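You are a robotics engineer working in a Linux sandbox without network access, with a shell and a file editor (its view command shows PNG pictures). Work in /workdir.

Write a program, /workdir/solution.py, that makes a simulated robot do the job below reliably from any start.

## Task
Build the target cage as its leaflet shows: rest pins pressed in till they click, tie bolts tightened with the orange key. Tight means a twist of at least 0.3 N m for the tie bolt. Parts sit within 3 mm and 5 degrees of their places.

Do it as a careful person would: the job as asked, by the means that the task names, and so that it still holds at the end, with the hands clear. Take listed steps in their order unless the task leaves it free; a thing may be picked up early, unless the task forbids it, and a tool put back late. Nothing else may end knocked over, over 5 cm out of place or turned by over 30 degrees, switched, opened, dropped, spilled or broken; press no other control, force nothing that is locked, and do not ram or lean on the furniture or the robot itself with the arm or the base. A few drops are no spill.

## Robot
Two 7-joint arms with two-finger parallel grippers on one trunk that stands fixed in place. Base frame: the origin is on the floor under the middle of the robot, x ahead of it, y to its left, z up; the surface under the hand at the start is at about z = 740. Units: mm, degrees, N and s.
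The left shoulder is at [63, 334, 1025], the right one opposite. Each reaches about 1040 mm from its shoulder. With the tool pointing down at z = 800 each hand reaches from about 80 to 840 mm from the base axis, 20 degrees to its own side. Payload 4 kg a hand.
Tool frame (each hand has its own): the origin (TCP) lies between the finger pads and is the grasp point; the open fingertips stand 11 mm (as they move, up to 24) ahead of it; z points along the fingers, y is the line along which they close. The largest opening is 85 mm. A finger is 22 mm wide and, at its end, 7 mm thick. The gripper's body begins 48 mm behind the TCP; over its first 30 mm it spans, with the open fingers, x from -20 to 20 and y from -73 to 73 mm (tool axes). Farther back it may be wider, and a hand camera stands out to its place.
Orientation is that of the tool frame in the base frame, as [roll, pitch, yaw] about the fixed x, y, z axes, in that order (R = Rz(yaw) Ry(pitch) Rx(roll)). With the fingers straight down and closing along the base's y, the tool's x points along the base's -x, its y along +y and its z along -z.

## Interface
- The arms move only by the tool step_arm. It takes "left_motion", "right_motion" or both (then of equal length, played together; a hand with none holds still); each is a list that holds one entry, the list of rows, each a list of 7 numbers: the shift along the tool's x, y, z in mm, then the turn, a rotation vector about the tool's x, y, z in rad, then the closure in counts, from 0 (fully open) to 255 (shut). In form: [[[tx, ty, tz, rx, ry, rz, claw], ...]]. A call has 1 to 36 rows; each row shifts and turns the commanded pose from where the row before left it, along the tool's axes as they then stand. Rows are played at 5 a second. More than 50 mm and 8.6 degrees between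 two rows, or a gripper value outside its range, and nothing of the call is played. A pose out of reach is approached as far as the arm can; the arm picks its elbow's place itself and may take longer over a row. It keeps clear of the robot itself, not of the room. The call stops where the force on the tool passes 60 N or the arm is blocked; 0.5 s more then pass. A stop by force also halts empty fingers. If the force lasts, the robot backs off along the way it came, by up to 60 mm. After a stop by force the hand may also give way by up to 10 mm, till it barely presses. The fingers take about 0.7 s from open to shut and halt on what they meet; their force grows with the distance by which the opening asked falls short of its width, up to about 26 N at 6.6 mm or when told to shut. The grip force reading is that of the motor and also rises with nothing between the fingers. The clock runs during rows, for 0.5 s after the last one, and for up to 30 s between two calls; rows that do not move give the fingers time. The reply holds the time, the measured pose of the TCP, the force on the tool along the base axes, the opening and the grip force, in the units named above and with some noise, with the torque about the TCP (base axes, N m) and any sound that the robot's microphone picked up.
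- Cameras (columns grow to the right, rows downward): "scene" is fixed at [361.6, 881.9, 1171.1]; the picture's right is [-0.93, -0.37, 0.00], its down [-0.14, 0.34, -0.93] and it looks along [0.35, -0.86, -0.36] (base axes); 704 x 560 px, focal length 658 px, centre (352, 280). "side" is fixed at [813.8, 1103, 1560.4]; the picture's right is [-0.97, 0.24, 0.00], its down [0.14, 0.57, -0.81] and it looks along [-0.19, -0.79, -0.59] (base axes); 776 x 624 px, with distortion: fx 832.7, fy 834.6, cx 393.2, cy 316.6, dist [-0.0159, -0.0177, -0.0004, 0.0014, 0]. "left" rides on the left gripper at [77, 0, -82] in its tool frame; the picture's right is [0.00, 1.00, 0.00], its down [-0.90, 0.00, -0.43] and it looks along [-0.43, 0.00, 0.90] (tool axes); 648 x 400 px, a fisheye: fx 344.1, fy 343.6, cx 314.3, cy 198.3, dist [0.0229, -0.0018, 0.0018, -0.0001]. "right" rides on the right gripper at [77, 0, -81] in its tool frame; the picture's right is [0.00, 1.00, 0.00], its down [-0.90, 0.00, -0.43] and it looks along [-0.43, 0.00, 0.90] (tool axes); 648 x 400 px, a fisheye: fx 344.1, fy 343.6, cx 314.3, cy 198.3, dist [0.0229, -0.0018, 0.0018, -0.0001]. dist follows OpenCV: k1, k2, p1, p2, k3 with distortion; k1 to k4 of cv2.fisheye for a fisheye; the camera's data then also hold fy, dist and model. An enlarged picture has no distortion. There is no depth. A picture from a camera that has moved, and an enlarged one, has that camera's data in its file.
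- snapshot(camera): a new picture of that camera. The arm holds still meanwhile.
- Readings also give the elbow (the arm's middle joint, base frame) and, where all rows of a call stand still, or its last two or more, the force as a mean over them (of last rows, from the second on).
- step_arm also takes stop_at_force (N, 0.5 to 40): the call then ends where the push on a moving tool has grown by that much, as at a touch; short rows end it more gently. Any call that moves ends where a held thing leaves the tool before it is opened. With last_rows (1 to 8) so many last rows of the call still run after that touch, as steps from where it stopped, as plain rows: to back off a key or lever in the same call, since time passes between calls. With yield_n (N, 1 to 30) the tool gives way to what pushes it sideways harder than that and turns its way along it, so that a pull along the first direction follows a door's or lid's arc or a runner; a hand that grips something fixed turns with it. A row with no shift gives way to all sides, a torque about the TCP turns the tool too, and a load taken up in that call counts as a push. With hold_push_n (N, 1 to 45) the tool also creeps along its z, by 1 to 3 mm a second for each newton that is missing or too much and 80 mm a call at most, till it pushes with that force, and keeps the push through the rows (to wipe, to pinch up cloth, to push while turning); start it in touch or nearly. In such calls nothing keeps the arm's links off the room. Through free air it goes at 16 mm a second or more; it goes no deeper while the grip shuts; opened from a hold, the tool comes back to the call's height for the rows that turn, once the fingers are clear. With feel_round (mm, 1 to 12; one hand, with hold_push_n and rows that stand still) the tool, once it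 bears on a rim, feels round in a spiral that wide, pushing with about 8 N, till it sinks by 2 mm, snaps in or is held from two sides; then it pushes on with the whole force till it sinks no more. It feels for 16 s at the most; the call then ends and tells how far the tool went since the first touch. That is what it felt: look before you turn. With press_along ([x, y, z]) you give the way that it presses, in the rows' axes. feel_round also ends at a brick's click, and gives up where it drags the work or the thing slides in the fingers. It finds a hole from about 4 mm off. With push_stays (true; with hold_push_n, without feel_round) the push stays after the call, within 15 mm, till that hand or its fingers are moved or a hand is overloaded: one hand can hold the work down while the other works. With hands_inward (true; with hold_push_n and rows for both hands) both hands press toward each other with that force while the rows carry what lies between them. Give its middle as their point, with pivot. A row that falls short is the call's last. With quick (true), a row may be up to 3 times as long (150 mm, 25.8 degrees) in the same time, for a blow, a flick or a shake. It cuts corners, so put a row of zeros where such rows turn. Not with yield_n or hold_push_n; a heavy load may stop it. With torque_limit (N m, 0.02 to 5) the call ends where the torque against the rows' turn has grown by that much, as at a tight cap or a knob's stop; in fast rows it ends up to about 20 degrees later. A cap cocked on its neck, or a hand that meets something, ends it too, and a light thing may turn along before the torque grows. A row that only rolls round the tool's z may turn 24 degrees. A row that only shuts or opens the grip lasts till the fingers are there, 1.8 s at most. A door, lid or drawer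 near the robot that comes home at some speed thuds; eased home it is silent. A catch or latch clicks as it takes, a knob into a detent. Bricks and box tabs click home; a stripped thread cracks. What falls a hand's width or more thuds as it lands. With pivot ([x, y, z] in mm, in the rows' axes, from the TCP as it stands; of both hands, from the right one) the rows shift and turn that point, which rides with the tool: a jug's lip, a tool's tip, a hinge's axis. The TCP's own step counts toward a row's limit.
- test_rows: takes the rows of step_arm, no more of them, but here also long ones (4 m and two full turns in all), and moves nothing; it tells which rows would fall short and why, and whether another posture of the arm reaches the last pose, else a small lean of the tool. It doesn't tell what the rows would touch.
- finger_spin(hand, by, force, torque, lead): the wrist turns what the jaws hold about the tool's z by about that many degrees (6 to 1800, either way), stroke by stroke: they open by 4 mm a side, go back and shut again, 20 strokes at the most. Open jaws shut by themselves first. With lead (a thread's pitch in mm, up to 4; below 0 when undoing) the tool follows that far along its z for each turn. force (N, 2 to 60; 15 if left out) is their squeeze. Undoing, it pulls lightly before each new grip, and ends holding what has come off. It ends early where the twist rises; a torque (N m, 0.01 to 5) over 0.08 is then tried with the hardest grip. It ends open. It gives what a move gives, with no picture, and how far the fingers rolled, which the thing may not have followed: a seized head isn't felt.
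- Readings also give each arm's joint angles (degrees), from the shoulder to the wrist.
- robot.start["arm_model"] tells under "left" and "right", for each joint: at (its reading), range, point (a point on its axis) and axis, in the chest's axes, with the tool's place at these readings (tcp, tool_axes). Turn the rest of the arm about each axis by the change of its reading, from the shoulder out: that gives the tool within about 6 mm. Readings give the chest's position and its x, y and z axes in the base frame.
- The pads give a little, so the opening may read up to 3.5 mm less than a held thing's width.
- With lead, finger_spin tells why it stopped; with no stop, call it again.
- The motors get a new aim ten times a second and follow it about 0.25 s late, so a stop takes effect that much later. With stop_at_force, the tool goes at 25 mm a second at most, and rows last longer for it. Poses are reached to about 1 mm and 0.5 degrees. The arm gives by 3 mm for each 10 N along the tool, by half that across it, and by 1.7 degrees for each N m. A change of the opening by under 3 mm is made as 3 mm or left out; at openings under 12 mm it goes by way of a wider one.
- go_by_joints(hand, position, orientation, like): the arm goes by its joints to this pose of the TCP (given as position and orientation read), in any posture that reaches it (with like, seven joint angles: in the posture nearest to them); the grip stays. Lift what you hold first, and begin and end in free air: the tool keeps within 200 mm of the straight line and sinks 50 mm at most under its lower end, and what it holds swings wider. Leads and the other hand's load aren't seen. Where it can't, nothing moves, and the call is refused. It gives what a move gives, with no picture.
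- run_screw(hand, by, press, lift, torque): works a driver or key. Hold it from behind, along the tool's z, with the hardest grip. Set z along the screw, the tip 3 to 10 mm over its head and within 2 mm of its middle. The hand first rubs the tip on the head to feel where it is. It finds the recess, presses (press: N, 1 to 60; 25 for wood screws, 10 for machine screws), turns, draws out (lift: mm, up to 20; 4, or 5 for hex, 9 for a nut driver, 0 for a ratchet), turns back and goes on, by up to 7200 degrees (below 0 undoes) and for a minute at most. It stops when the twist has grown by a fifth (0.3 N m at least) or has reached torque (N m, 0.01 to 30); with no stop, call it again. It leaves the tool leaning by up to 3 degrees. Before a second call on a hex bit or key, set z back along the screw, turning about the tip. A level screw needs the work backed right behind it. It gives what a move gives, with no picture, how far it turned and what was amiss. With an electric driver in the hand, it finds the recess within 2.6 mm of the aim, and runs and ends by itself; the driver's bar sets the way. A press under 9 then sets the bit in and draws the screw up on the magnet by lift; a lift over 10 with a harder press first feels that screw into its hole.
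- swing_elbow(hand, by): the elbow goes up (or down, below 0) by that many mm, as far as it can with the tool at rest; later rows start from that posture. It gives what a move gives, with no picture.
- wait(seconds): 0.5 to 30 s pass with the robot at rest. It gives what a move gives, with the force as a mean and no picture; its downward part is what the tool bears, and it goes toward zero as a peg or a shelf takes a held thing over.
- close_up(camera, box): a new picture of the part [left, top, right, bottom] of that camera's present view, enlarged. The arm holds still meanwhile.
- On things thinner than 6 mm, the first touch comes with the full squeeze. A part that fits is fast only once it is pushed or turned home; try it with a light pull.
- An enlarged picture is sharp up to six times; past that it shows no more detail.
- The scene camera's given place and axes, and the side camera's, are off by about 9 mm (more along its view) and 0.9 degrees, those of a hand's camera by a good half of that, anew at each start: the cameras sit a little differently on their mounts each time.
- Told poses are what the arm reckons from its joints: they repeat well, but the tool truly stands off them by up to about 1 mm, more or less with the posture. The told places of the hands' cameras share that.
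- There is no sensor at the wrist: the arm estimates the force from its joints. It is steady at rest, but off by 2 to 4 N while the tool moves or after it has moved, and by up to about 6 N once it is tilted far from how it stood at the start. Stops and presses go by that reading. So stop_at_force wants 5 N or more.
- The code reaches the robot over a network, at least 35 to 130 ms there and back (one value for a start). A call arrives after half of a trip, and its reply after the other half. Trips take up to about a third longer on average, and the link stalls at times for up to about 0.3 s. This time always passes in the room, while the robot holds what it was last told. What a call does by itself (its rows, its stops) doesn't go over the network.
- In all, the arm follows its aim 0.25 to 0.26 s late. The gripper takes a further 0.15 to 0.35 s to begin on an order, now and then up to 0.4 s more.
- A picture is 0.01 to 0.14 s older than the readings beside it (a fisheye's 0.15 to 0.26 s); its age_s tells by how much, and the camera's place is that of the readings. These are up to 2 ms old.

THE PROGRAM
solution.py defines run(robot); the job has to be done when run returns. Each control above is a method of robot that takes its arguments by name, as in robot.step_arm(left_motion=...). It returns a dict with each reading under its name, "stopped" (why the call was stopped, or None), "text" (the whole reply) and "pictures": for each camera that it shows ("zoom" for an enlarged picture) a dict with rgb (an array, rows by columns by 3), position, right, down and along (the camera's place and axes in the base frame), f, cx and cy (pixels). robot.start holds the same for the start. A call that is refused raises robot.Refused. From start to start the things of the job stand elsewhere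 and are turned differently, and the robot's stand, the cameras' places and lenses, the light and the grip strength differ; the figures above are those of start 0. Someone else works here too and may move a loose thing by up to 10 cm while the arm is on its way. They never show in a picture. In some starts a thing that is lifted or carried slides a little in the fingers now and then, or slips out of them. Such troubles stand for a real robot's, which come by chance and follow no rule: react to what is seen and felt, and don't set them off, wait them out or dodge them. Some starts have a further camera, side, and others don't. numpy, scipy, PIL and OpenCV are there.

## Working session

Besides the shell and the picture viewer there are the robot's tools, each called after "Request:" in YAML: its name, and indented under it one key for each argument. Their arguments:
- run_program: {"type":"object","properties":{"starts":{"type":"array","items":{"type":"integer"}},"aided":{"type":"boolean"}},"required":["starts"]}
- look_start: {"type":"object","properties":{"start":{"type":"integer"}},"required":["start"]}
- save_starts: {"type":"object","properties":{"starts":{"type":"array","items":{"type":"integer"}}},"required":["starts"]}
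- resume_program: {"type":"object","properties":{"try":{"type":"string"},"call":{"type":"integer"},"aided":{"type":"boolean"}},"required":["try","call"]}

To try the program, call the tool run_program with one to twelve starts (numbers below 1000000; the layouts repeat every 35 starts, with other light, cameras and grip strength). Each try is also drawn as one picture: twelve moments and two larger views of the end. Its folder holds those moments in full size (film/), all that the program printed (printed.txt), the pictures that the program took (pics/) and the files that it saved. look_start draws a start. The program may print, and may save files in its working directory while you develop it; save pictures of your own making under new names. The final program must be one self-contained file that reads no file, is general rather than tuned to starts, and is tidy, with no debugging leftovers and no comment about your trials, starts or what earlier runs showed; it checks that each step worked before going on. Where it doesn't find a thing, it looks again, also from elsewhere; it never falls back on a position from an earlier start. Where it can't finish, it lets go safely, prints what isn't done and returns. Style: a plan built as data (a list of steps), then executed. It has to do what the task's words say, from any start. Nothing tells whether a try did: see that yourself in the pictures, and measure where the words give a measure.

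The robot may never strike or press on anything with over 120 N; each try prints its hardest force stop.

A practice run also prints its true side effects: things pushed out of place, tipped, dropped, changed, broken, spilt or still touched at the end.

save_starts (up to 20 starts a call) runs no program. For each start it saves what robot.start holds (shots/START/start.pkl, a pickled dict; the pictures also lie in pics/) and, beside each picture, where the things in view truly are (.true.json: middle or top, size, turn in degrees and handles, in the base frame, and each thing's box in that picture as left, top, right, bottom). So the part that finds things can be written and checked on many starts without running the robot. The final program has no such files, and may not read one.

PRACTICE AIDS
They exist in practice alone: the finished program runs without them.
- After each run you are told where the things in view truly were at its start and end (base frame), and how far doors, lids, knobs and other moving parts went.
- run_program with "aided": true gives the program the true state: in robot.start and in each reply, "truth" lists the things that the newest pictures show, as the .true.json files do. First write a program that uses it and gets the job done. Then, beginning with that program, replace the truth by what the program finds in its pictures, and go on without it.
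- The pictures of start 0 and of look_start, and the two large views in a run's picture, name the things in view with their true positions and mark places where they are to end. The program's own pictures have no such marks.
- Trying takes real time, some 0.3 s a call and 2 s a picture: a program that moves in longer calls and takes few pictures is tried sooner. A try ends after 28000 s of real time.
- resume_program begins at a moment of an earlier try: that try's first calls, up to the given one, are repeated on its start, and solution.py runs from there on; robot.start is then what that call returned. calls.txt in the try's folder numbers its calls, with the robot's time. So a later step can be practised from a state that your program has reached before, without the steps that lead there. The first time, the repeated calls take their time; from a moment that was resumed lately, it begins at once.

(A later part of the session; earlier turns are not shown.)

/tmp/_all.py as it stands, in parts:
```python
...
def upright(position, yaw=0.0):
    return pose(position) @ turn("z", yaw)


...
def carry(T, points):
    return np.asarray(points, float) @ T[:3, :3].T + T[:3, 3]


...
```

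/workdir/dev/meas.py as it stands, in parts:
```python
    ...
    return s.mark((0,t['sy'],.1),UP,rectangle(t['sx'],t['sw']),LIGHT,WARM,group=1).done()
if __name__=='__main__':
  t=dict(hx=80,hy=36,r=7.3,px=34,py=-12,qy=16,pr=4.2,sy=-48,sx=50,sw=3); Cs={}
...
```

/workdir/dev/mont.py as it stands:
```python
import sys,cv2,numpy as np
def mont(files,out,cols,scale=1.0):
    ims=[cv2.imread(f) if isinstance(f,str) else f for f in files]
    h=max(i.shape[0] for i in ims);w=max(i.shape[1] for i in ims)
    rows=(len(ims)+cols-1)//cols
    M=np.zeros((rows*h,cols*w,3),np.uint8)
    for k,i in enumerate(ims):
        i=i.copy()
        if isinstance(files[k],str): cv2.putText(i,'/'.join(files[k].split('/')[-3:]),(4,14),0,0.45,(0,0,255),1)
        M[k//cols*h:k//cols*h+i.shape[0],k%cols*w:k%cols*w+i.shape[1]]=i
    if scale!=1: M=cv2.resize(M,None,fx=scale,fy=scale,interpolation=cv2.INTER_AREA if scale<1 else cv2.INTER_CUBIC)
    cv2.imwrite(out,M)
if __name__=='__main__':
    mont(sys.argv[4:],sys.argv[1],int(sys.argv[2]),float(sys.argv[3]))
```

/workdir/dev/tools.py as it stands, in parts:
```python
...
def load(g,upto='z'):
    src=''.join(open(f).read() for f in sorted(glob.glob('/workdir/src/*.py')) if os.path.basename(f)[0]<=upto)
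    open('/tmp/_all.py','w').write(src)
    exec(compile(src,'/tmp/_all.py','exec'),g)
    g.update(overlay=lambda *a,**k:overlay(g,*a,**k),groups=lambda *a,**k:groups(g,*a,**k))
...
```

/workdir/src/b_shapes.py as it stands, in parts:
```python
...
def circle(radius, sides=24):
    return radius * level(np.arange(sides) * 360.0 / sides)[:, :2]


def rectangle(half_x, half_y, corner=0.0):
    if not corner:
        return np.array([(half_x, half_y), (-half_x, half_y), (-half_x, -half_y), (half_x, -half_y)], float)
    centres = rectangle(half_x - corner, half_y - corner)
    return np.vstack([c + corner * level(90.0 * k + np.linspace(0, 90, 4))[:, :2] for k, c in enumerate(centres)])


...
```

View /workdir/start0/pics/000_scene.png

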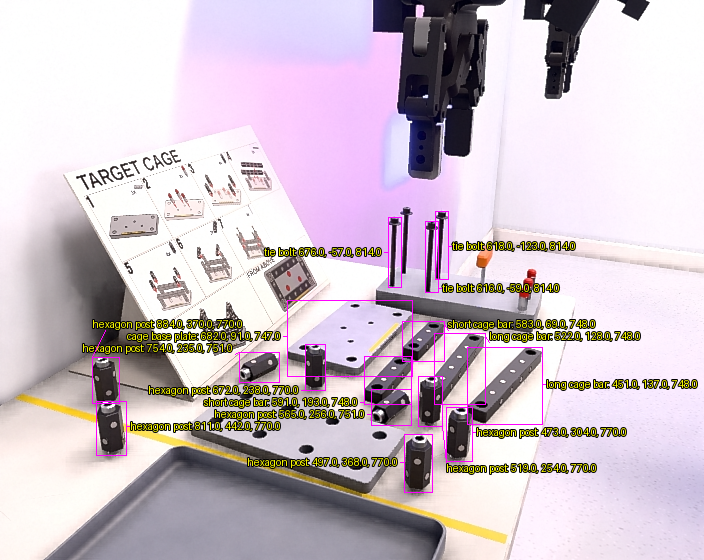

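View /workdir/start0/pics/000_side.png

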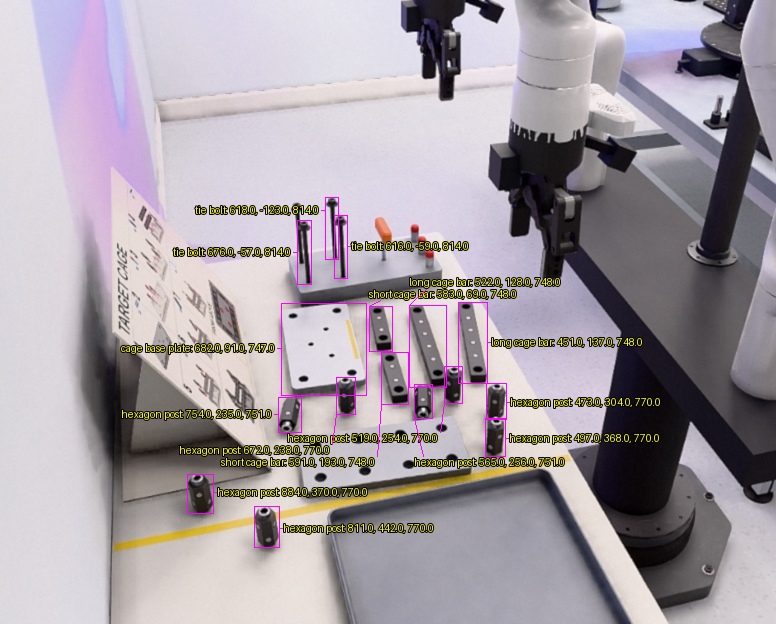

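```bash
cd /workdir; cat dev/lib1.py; echo ------; cat dev/e3.py; echo -----; head -c 3000 runs/009_start7/printed.txt
```

```text
import pickle,time
class A:
    def __init__(s,robot):
        s.r=robot; s.last=robot.start; s.claw={'left':0,'right':0}; s.aim={h:s.tool(h) for h in s.claw}
    def tool(s,h): return pose(s.last[h+'_position'],Rotation.from_euler('xyz',s.last[h+'_orientation'],degrees=True).as_matrix())
    def go(s,h,p,hd,tilt=0,step=45,ang=8,claw=None,hold=2,quiet=False,**kw):
        T0=s.aim[h]; p=np.array(p,float); a0=tool_angles(T0); S=np.array([63,334 if h=='left' else -334,0])
        mid=azimuth(T0[:3,3]-S)+(-1 if h=='left' else 1)*s.last[h+'_joint angles'][6]
        a0[0]=mid+wrap(a0[0]-mid); az=azimuth(p-S); a1=np.array([az+wrap(hd-az),tilt,0])
        if claw is not None: s.claw[h]=claw
        n=max(1,int(np.ceil(max(np.linalg.norm(p-T0[:3,3])/step,np.linalg.norm(a1-a0)/ang))))
        rows=[];Tk=T0
        for k in range(1,n+1):
            Tn=tool_pose(T0[:3,3]+(p-T0[:3,3])*k/n,*(a0+(a1-a0)*k/n)); D=inverse(Tk)@Tn
            rows.append([*D[:3,3],*Rotation.from_matrix(D[:3,:3]).as_rotvec(),s.claw[h]]); Tk=Tn
        rows+=[[0,0,0,0,0,0,s.claw[h]]]*hold
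        for i in range(0,len(rows),36):
            t=time.time()
            s.last=L=s.r.step_arm(**{h+'_motion':[rows[i:i+36]]},**kw)
            if L['stopped']: break
        e=twist_between(Tk,s.tool(h))
        if not quiet: print('go',h,np.round(p,1),hd,tilt,'err',np.round(e[:3],1),np.round(np.degrees(e[3:]),1),'F',L[h+'_force'],L[h+'_grip_width'],L['stopped'],'t',L['t'],'q',L[h+'_joint angles'],round(time.time()-t,1))
        s.aim[h]=s.tool(h) if L['stopped'] or np.linalg.norm(e[:3])>3 else Tk
        return e
    def save(s,name,r,cam):
        pic=dict(r['pictures'][cam]); pic['read']={k:v for k,v in s.last.items() if k not in('pictures','text','truth')}
        pickle.dump(pic,open(name+'.pkl','wb'))
    def snap(s,cam,name):
        r=s.r.snapshot(camera=cam); s.save(name,r,cam); return r
    def zoom(s,cam,box,name):
        r=s.r.close_up(camera=cam,box=box); s.save(name,r,'zoom'); return r
    def zoomat(s,h,P,size,name):
        v=View(dict(right=[1,0,0],down=[0,1,0],along=[0,0,1],position=[0,0,0],f=344,cx=316,cy=199,model='fisheye',dist=[.023,0,0,0],rgb=np.zeros((400,648,3)))); v.pose=s.tool(h)@pose((77,0,-81.3))@turn('y',-25.5)@turn('z',90)
        u,w=v.project(np.array(P,float)); half=min(200,344*size/2/np.linalg.norm(v.eye-P))
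        u=np.clip(u,half,648-half);w=np.clip(w,half,400-half)
        return s.zoom(h,[int(u-half),int(w-half),int(u+half),int(w+half)],name)
    def look(s,h,P,dist,hd,tilt,size,name,up=8):
        R=tool_pose((0,0,0),hd,tilt)[:3,:3]; a=np.radians(25.5-up); d=R@np.array([-np.sin(a),0,np.cos(a)])
        s.go(h,np.array(P)-dist*d-R@[77,0,-81.3],hd,tilt)
        return s.zoomat(h,P,size,name)
    def line(s,h,T,n=None,step=20,hold=0,claw=None,tag='',**kw):
        T0=s.aim[h]; tw=twist_between(T0,T)
        if claw is not None: s.claw[h]=claw
        n=n or max(1,int(np.ceil(max(np.linalg.norm(tw[:3])/step,np.degrees(np.linalg.norm(tw[3:]))/6))))
        rows=[];Tk=T0
        for k in range(1,n+1):
            Tn=twisted(T0,tw*k/n); D=inverse(Tk)@Tn
            rows.append([*D[:3,3],*Rotation.from_matrix(D[:3,:3]).as_rotvec(),s.claw[h]]); Tk=Tn
        rows+=[[0,0,0,0,0,0,s.claw[h]]]*hold
        t0=s.last['t']; s.last=L=s.r.step_arm(**{h+'_motion':[rows]},**kw)
        s.rep(h,tag,T,t0)
        s.aim[h]=s.tool(h) if L['stopped'] or 'hold_push_n' in kw or 'yield_n' in kw else Tk
        return L
    def rep(s,h,tag,T=None,t0=0):
        L=s.last; e=twist_between(s.aim[h] if T is None else T,s.tool(h))
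        extra={k:v for k,v in L.items() if k not in s.r.start and 'stopped' not in k and 'mean' not in k and 'allow' not in k and k!='truth'}
        print(tag,L[h+'_position'],'e',np.round(e[:3],1),'F',L.get(h+'_mean force',L[h+'_force']),'M',L[h+'_torque'],'w',L[h+'_grip_width'],L[h+'_finger_force'],(L['stopped'] or '')[:70],extra or '','dt',round(L['t']-t0,1))
    def by(s,h,d,**kw): return s.line(h,shifted(s.aim[h],d),**kw)
    def grip(s,h,claw,tag='grip'): return s.line(h,s.aim[h],claw=claw,tag=tag)
    def hand(s,h,name,P=(0,0,25),size=110): return s.zoomat(h,carry(s.tool(h),P),size,name)
    def sync(s,h):
        e=twist_between(s.aim[h],s.tool(h))
        if np.linalg.norm(e[:3])>1.2 or np.linalg.norm(e[3:])>.008: s.aim[h]=s.tool(h)
    def to(s,h,T,**kw):
        hd,tl,_=tool_angles(T); s.go(h,T[:3,3],hd,tl,quiet=True,**kw)
    def fetch(s,h,G,open_,z,tag):
        s.by(h,(0,0,max(0,z-s.aim[h][2,3])),step=45,tag='rise'); s.sync(h)
        s.to(h,raised(G,z-G[2,3]),claw=open_); s.line(h,G,step=35,hold=1,tag=tag+' down'); s.grip(h,255)
        s.by(h,(0,0,z-G[2,3]),step=40,hold=2,tag='lift'); s.hand(h,tag+'A')
    def put(s,h,G,open_,tag,hover=10,extra=3,tol=2.5):
        z=s.aim[h][2,3]; s.to(h,raised(G,z-G[2,3]),hold=0); s.line(h,raised(G,hover),step=40,hold=2,tag='hover'); s.hand(h,tag+'B')
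        s.line(h,raised(G,-extra),step=5,stop_at_force=7,tag=tag+' guard')
        for d in ((1.5,0),(-1.5,0),(0,1.5),(0,-1.5),(1.5,1.5),(-1.5,-1.5),(-1.5,1.5),(1.5,-1.5)):
            if s.tool(h)[2,3]<G[2,3]+tol: break
            z=s.tool(h)[2,3]-G[2,3]; s.line(h,shifted(G,(*d,z+3)),hold=1,tag='retry'); s.line(h,shifted(G,(*d,-extra)),step=3,stop_at_force=7,tag=tag+' guard')
        s.grip(h,open_); s.by(h,(0,0,70),step=40,hold=2,tag='up'); s.sync(h); s.zoomat(h,G[:3,3],160,tag+'C')
------
def run(robot):
    a=A(robot); P=upright((567.2,-37.5,753.3),-89.3); h='left'
    a.claw['left']=130
    def G(p,hd,tilt,back): return tool_pose(p,hd,tilt)@pose((0,0,-back))
    def post(i,p,yaw,hole,z):
        tilt=15; a.fetch(h,G((*p,778),wrap(yaw+10,60)-10,tilt,12),130,z+130,f'p{i}')
        a.put(h,G(carry(P,(*hole,z-754+31)),0.7,tilt,12),130,f'p{i}')
    post(3,(392,176),146,(-80,-36),754)
    for i,(p,yaw,y,tilt) in enumerate((((429,-30),-86,36,25),((359,-24),-99,-36,0))):
        dz=2+11*np.sin(np.radians(tilt))
        a.fetch(h,G((*p,739.3+dz),yaw,tilt,24),130,890,f'l{i}'); a.put(h,G(carry(P,(0,y,45+dz)),-89.3,tilt,24),130,f'l{i}')
    post(4,(406,222),4,(80,36),815); post(5,(688,236),-65,(80,-36),815)
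    a.fetch(h,G((476,-97.5,739.3+5),-90,15,24),130,950,'s0'); a.put(h,G(carry(P,(80,0,106+5)),0.7,15,24),130,'s0')
    a.go(h,(330,480,1080),30,quiet=True); h='right'; P=upright((566.5,-37.0,753.3),-89.1)
    for i,(p,y,tilt) in enumerate((((532.7,-194.9),-36,0),((593,-192),36,20))):
        g=lambda q:G(np.array(q)+[0,0,-7+9*np.tan(np.radians(tilt))],4,tilt,24)
        a.fetch(h,g((*p,884.5)),170,1065,f'b{i}'); a.hand(h,f'b{i}D',(0,0,130),110)
        T=g(carry(P,(80,y,122+10))); a.to(h,raised(T,135)); a.hand(h,f'b{i}E',(0,0,130),110); a.put(h,T,170,f'b{i}',hover=132,tol=15)
    T=G((454.9,-232.1,830),-86.15+180,0,10)
    a.fetch(h,T,140,1010,'k'); a.hand(h,'kD',(0,0,70),110)
    a.go(h,(450,-100,1010),90,quiet=True); a.go('left',(450,110,1010),-90,75,quiet=True); a.zoomat('left',np.array([450,-100,960.]),140,'keyside'); a.go('left',(330,480,1080),30,quiet=True)
    q=carry(P,(80,-36,0)); a.go(h,(q[0],q[1],1010),60,quiet=True); a.hand(h,'kE',(0,0,100),110)
-----
rise [526.8, 42.2, 883.6] e [ 0.   0.3 -0.4] F [0.4, -0.6, 0.5] M [0.1, -0.05, -0.21] w 42.0 0.1   dt 0.7
p3 down [389.2, 177.8, 789.0] e [-0.2  0.1 -0.6] F [0.1, -1.9, -0.8] M [0.25, -0.17, 0.23] w 42.0 0.1   dt 1.3
grip [389.2, 177.8, 789.2] e [-0.2  0.1 -0.4] F [0.07, -2.03, -0.75] M [0.27, -0.14, 0.19] w 22.0 43.6   dt 1.4
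lift [389.4, 177.9, 884.3] e [-0.   0.2  0.3] F [-0.5, -1.17, -0.15] M [0.05, -0.05, -0.07] w 22.0 43.6   dt 1.5
hover [526.7, 42.7, 805.7] e [-0.4  0.7 -0.2] F [0.47, -0.68, -1.14] M [0.07, -0.25, 0.09] w 22.0 43.8   dt 1.3
p3 guard [526.9, 42.2, 796.4] e [-0.2  0.2  3.5] F [1.1, -1.8, 1.2] M [0.18, 0.13, 0.24] w 22.0 43.8 stopped in row 3 (left hand): the force on the tool changed by as much  dt 1.6
grip [526.9, 42.2, 796.4] e [0. 0. 0.] F [1.21, -1.7, 0.87] M [0.17, 0.1, 0.24] w 42.0 0.1   dt 1.1
up [527.2, 42.5, 866.5] e [0.3 0.3 0.1] F [-0.05, -1.26, 0.14] M [0.34, -0.12, 0.09] w 42.0 0.1   dt 1.4
rise [526.5, 41.9, 889.9] e [-0.4 -0.3 -0.1] F [0.2, -0.5, -0.5] M [0.1, -0.06, -0.12] w 42.0 0.0   dt 0.8
l0 down [428.4, -19.2, 767.1] e [ 0.1  0.7 -0.6] F [0.0, -1.9, 0.1] M [0.33, -0.24, 0.08] w 42.0 0.1   dt 1.5
grip [428.4, -19.3, 767.3] e [ 0.1  0.6 -0.4] F [0.08, -1.98, 0.39] M [0.69, -0.15, 0.01] w 24.0 43.9   dt 1.9
lift [428.1, -19.8, 889.4] e [-0.2  0.1 -0.6] F [-0.51, -1.44, -1.24] M [0.22, -0.26, -0.01] w 24.0 43.5   dt 1.8
hover [602.9, -26.9, 836.0] e [-0.2  0.  -0.7] F [-0.2, -1.15, -1.3] M [0.25, -0.27, 0.14] w 24.0 44.3   dt 1.4
l0 guard [602.9, -26.8, 826.3] e [-0.2  0.1  2.6] F [-1.5, -0.8, 4.9] M [0.34, -0.09, 0.16] w 24.0 43.6   dt 1.2
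grip [602.8, -26.7, 826.3] e [-0.3  0.2  2.6] F [0.12, -1.78, 1.1] M [0.23, -0.05, 0.07] w 41.2 0.1   dt 2.0
up [603.0, -26.8, 893.8] e [-0.1  0.1  0.1] F [-0.9, -1.01, -0.04] M [0.14, -0.43, -0.02] w 41.2 0.1   dt 1.4
rise [602.9, -26.7, 893.3] e [-0.2  0.2 -0.4] F [-0.89, -1.1, -0.59] M [0.13, -0.41, -0.03] w 41.2 0.0   dt 0.8
l1 down [358.9, -23.7, 764.3] e [-0.1  0.3 -1. ] F [0.8, -1.1, 0.4] M [0.26, 0.03, 0.23] w 41.2 0.1   dt 1.5
grip [358.9, -23.7, 764.5] e [-0.1  0.3 -0.8] F [0.8, -0.71, 0.95] M [0.18, -0.1, 0.05] w 24.0 43.6   dt 1.2
lift [358.9, -23.7, 889.1] e [-0.1  0.3 -0.9] F [0.52, 0.04, -0.84] M [-0.04, -0.03, 0.0] w 24.0 43.3   dt 1.7
hover [530.7, -37.6, 833.7] e [-0.5  0.3 -0.6] F [0.66, -1.19, -2.08] M [0.12, -0.06, 0.18] w 24.0 43.5   dt 1.3
l1 guard [530.8, -37.7, 823.5] e [-0.4  0.2  2.2] F [0.7, -2.0, 2.7] M [0.18, -0.16, 0.18] w 24.0 43.6 stopped in row 3 (left hand): the force on the tool changed by as much  dt 1.5
grip [530.8, -37.7, 823.4] e [ 0.   0.  -0.1] F [0.69, -1.88, 2.45] M [0.14, -0.17, 0.16] w 42.5 0.1   dt 1.5
up [531.3, -37.3, 894.3] e [0.5 0.4 0.8] F [0.45, -0.89, 0.38] M [0.29, 0.01, -0.14] w 42.5 0.1   dt 1.4
rise [531.2, -37.7, 944.6] e [ 0.4  0.  -0.4] F [0.5, -1.7, 0.4] M [0.31, -0.06, 0.0] w 42.5 0.1   dt 1.1
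p4 down [402.0, 221.1, 789.5] e [-0.9 -0.7 -0.1] F [0.8, -1.3, 1.2] M [0.19, 0.1, 0.1] w 42.5 0.0   dt 1.8
grip [402.2
```

```bash
cd /workdir; python -c "
import pickle,json
s=pickle.load(open('shots/7/start.pkl','rb'))
for k,v in s.items():
    if k not in('pictures',): print(k, v if k!='text' else v[:1500])
print({k:(v if k!='rgb' else v.shape) for k,v in s['pictures']['left'].items()})
print(json.load(open('shots/7/pics/000_scene.true.json')))
"; ls v | head -100
```

```text
stopped None
text t: 0.0
left_position: [485.5, 244.5, 987.2]
left_orientation: [-179.9, 0.0, 180.0]
left_force: [0.0, 0.0, 0.0]
left_torque: [0.0, 0.0, 0.0]
left_grip_width: 85.2
left_finger_force: 0.0
left_joint angles: [-15.0, 24.8, -38.2, 92.0, 16.1, 68.8, 153.5]
left_elbow: [224.9, 380.9, 1407.9]
right_position: [497.6, -218.6, 1019.9]
right_orientation: [179.9, 0.1, 179.9]
right_force: [0.0, 0.0, 0.0]
right_torque: [0.0, 0.0, 0.0]
right_grip_width: 85.2
right_finger_force: 0.1
right_joint angles: [-22.4, 33.1, -61.6, 84.1, 29.1, 80.0, 139.7]
right_elbow: [264.2, -423.9, 1381.0]
chest position: [0.1, -0.1, 1025.1]
chest axes: [[1.0, -0.0002, 0.0], [0.0002, 1.0, 0.0], [0.0, 0.0, 1.0]]
t 0.0
left_position [485.5, 244.5, 987.2]
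left_orientation [-179.9, 0.0, 180.0]
left_force [0.0, 0.0, 0.0]
left_torque [0.0, 0.0, 0.0]
left_grip_width 85.2
left_finger_force 0.0
left_joint angles [-15.0, 24.8, -38.2, 92.0, 16.1, 68.8, 153.5]
left_elbow [224.9, 380.9, 1407.9]
right_position [497.6, -218.6, 1019.9]
right_orientation [179.9, 0.1, 179.9]
right_force [0.0, 0.0, 0.0]
right_torque [0.0, 0.0, 0.0]
right_grip_width 85.2
right_finger_force 0.1
right_joint angles [-22.4, 33.1, -61.6, 84.1, 29.1, 80.0, 139.7]
right_elbow [264.2, -423.9, 1381.0]
chest position [0.1, -0.1, 1025.1]
chest axes [[1.0, -0.0002, 0.0], [0.0002, 1.0, 0.0], [0.0, 0.0, 1.0]]
arm_model {'left': {'at': [-15.03, 24.78, -38.17, 91.99, 16.09, 68.8, 153.51], 'range': [[-175.0, 175.0], [-126.0, 126.0], [-175.0, 175.0], [2.0, 145.0], [-175.0, 175.0], [-117.0, 117.0], [-175.0, 175.0]], 'point': [[60.0, 330.0, -128.4], [58.6, 335.2, 0.0], [142.1, 364.2, 191.0], [225.1, 381.3, 383.7], [397.0, 289.0, 310.1], [485.4, 244.8, 271.9], [485.4, 244.5, 104.4]], 'axis': [[0.0, 0.0, -1.0], [-0.2594, 0.9658, 0.0], [0.4048, 0.1087, 0.9079], [0.338, 0.9048, -0.259], [0.8351, -0.4153, -0.3608], [0.445, 0.8955, -0.0007], [0.0005, -0.001, -1.0]], 'slides': [False, False, False, False, False, False, False], 'tcp': [485.5, 244.4, -37.6], 'tool_axes': [[-1.0, -0.0011, -0.0005], [-0.0011, 1.0, -0.001], [0.0005, -0.001, -1.0]]}, 'right': {'at': [-22.4, 33.05, -61.62, 84.12, 29.15, 80.01, 139.67], 'range': [[-175.0, 175.0], [-126.0, 126.0], [-175.0, 175.0], [2.0, 145.0], [-175.0, 175.0], [-117.0, 117.0], [-175.0, 175.0]], 'point': [[60.0, -330.0, -128.4], [58.0, -335.0, 0.0], [161.6, -384.6, 176.3], [264.5, -423.7, 355.7], [418.0, -286.4, 322.9], [497.5, -218.8, 304.7], [497.6, -218.6, 137.3]], 'axis': [[0.0, 0.0, 1.0], [0.3811, 0.9245, 0.0], [-0.5042, 0.2079, -0.8382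], [-0.5006, 0.7205, 0.4798], [-0.7517, -0.6367, 0.172], [-0.6464, 0.763, 0.0], [-0.0011, -0.0009, 1.0]], 'slides': [False, False, False, False, False, False, False], 'tcp': [497.7, -218.4, -4.8], 'tool_axes': [[-1.0, 0.001, -0.0011], [0.001, 1.0, 0.0009], [0.0011, 0.0009, -1.0]]}}
{'position': array([ 408.3,  244.3, 1068.4]), 'right': array([-1.4e-03,  1.0e+00,  3.0e-04]), 'down': array([0.9018, 0.0011, 0.4321]), 'along': array([ 4.321e-01,  9.000e-04, -9.018e-01]), 'f': 344.1, 'cx': 314.3, 'cy': 198.3, 'fy': 343.6, 'dist': array([ 0.0229, -0.0018,  0.0018, -0.0001]), 'model': 'fisheye', 'age_s': 0.194, 'rgb': (400, 648, 3)}
{'time_s': 0.0, 'things': [{'name': 'cage base plate', 'centre': [567.0, -38.0, 747.0], 'size': [200.0, 110.0, 14.0], 'yaw': -89.0, 'tilt': 0, 'foot_top_z': [740.0, 754.0], 'box': [258, 332, 408, 397]}, {'name': 'hexagon post', 'centre': [406.0, 222.0, 770.0], 'size': [25.0, 22.0, 59.0], 'yaw': 4.0, 'tilt': 0, 'foot_top_z': [740.0, 799.0], 'box': [340, 413, 368, 483]}, {'name': 'hexagon post', 'centre': [637.0, 97.0, 770.0], 'size': [25.0, 22.0, 59.0], 'yaw': -26.0, 'tilt': 0, 'foot_top_z': [740.0, 799.0], 'box': [214, 339, 238, 391]}, {'name': 'hexagon post', 'centre': [391.0, 104.0, 770.0], 'size': [25.0, 22.0, 59.0], 'yaw': -167.0, 'tilt': 0, 'foot_top_z': [740.0, 799.0], 'box': [410, 376, 437, 437]}, {'name': 'hexagon post', 'centre': [332.0, 162.0, 770.0], 'size': [25.0, 22.0, 59.0], 'yaw': 140.0, 'tilt': 0, 'foot_top_z': [740.0, 799.0], 'box': [444, 406, 475, 474]}, {'name': 'hexagon post', 'centre': [548.0, 241.0, 770.0], 'size': [25.0, 22.0, 59.0], 'yaw': -174.0, 'tilt': 0, 'foot_top_z': [740.0, 799.0], 'box': [194, 392, 220, 454]}, {'name': 'hexagon post', 'centre': [451.0, 250.0, 770.0], 'size': [25.0, 22.0, 59.0], 'yaw': -85.0, 'tilt': 0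, 'foot_top_z': [740.0, 799.0], 'box': [276, 414, 306, 477]}, {'name': 'hexagon post', 'centre': [392.0, 176.0, 770.0], 'size': [25.0, 22.0, 59.0], 'yaw': 146.0, 'tilt': 0, 'foot_top_z': [740.0, 799.0], 'box': [376, 399, 406, 466]}, {'name': 'hexagon post', 'centre': [688.0, 236.0, 770.0], 'size': [25.0, 22.0, 59.0], 'yaw': -65.0, 'tilt': 0, 'foot_top_z': [740.0, 799.0], 'box': [85, 366, 114, 426]}, {'name': 'long cage bar', 'centre': [359.0, -24.0, 748.0], 'size': [186.0, 24.0, 16.0], 'yaw': -99.0, 'tilt': 0, 'foot_top_z': [740.0, 756.0], 'box': [443, 364, 540, 424]}, {'name': 'short cage bar', 'centre': [476.0, -98.0, 748.0], 'size': [98.0, 24.0, 16.0], 'yaw': -90.0, 'tilt': 0, 'foot_top_z': [740.0, 756.0], 'box': [399, 342, 446, 378]}, {'name': 'long cage bar', 'centre': [429.0, -30.0, 748.0], 'size': [186.0, 24.0, 16.0], 'yaw': -86.0, 'tilt': 0, 'foot_top_z': [740.0, 756.0], 'box': [401, 352, 469, 415]}, {'name': 'short cage bar', 'centre': [481.0, 39.0, 748.0], 'size': [98.0, 24.0, 16.0], 'yaw': -91.0, 'tilt': 0, 'foot_top_z': [740.0, 756.0], 'box': [341, 371, 400, 414]}, {'name': 'tie bolt', 'centre': [533.0, -195.0, 814.0], 'size': [21.0, 21.0, 141.0], 'yaw': -86.0, 'tilt': 0, 'foot_top_z': [744.0, 885.0], 'box': [408, 237, 423, 320]}, {'name': 'tie bolt', 'centre': [537.0, -259.0, 814.0], 'size': [21.0, 21.0, 141.0], 'yaw': -86.0, 'tilt': 0, 'foot_top_z': [744.0, 885.0], 'box': [423, 231, 438, 310]}, {'name': 'tie bolt', 'centre': [593.0, -192.0, 814.0], 'size': [21.0, 21.0, 141.0], 'yaw': -86.0, 'tilt': 0, 'foot_top_z': [744.0, 885.0], 'box': [368, 234, 383, 315]}]}
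a.png
g.png
leaf.png
m1.png
m2.png
m3.png
```

View /workdir/v/leaf.png

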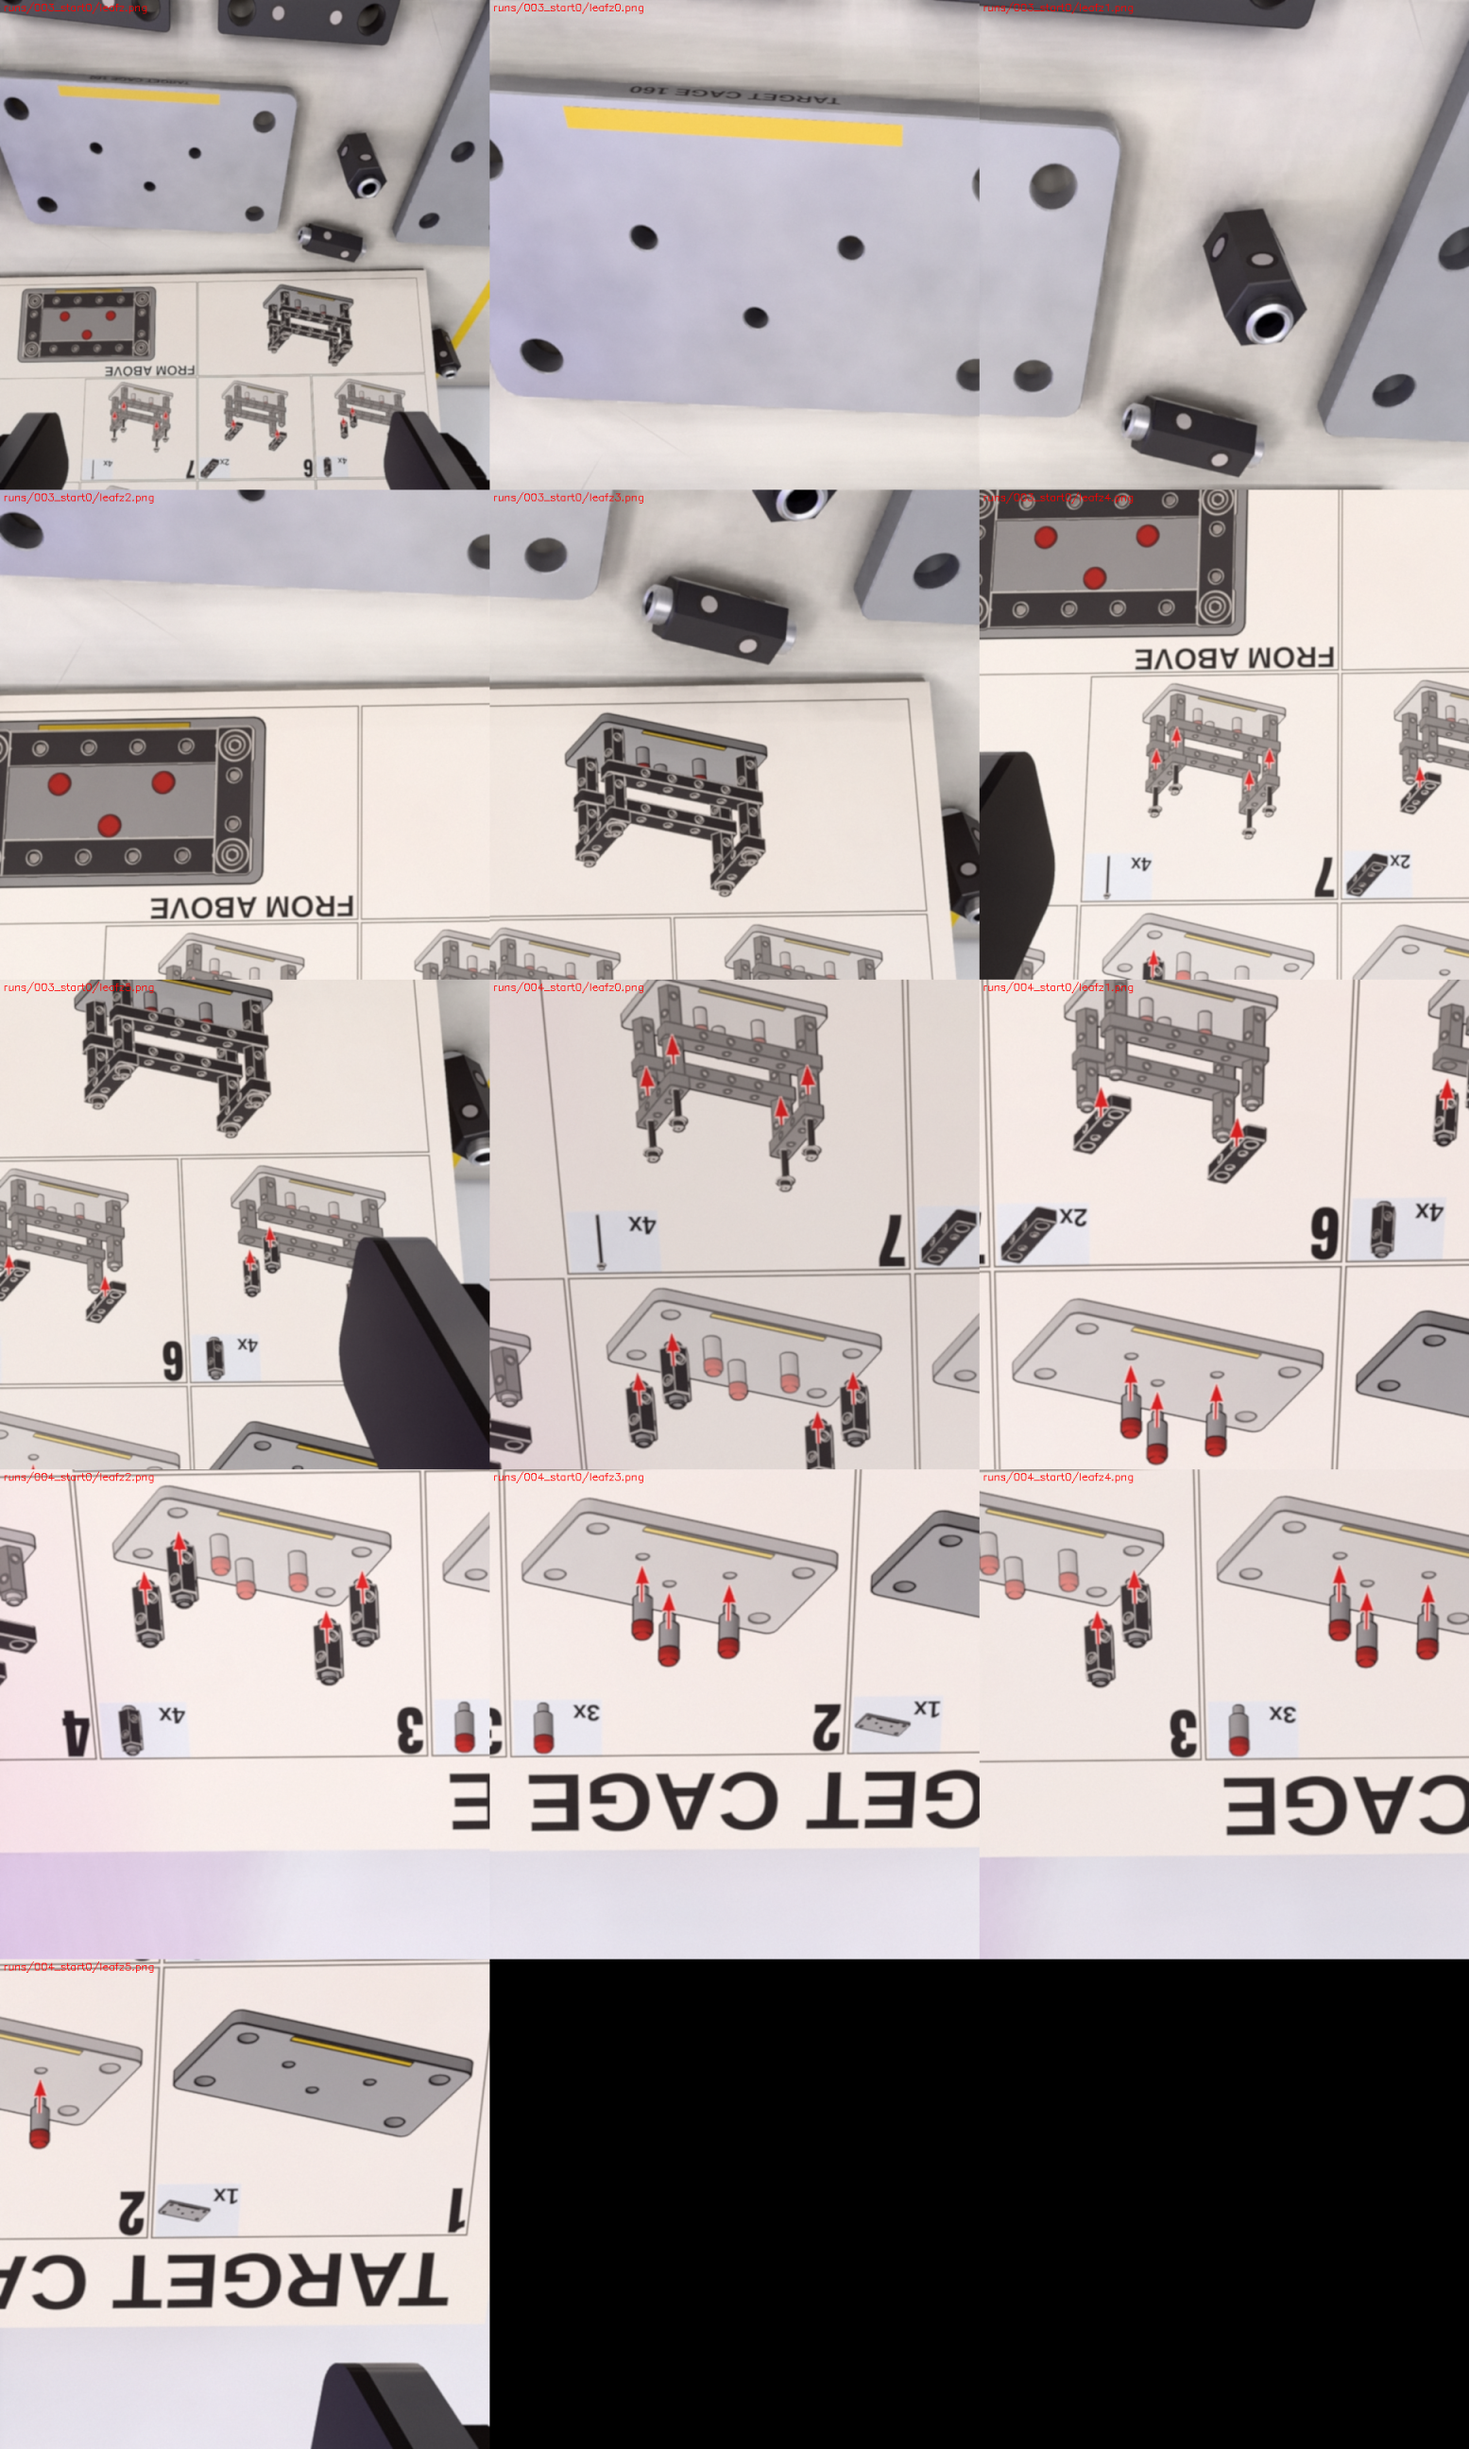

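```bash
cd /workdir; cat > dev/lay.py <<'EOF'
from tools import *
load(globals(),'c')
import json
def things(n):
    out={}
    for c in ('scene','side','left','right'):
        f=f'/workdir/shots/{n}/pics/000_{c}.true.json'
        if os.path.exists(f):
            for t in json.load(open(f))['things']: out[(t['name'],tuple(t['centre']))]=t
    return list(out.values())
if __name__=='__main__':
    ims=[]
    for n in range(35):
        im=np.full((300,330,3),255,np.uint8); sc=0.28
        px=lambda p:(int(165-p[1]*sc-(30 if n in(12,34) else -15)),int(290-p[0]*sc))
        for t in things(n):
            c=np.array(t['centre']); s=t['size']
            if 'post' in t['name']:
                cv2.circle(im,px(c),4,(0,0,0) if t['tilt']<5 and c[2]<772 else (0,0,255) if t['tilt']>80 else (255,0,0),-1)
            elif 'bolt' in t['name']: cv2.circle(im,px(c),3,(0,160,0),-1)
            else:
                P=carry(upright(c,t['yaw']),np.c_[rectangle(s[0]/2,s[1]/2),np.zeros(4)])
                cv2.polylines(im,[np.array([px(p) for p in P])],True,(100,100,100),1)
        for y in (334,-334): cv2.circle(im,px((63,y)),4,(255,0,255),-1); cv2.circle(im,px((63,y)),int(690*sc),(255,200,255),1)
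        cv2.putText(im,str(n),(5,20),0,.7,(0,0,255),2); cv2.rectangle(im,(0,0),(329,299),(0,0,0),1); ims.append(im)
    mont(ims,'/workdir/v/a.png',7,0.8)
EOF
cd dev; python lay.py
```

```text
(no output)
```

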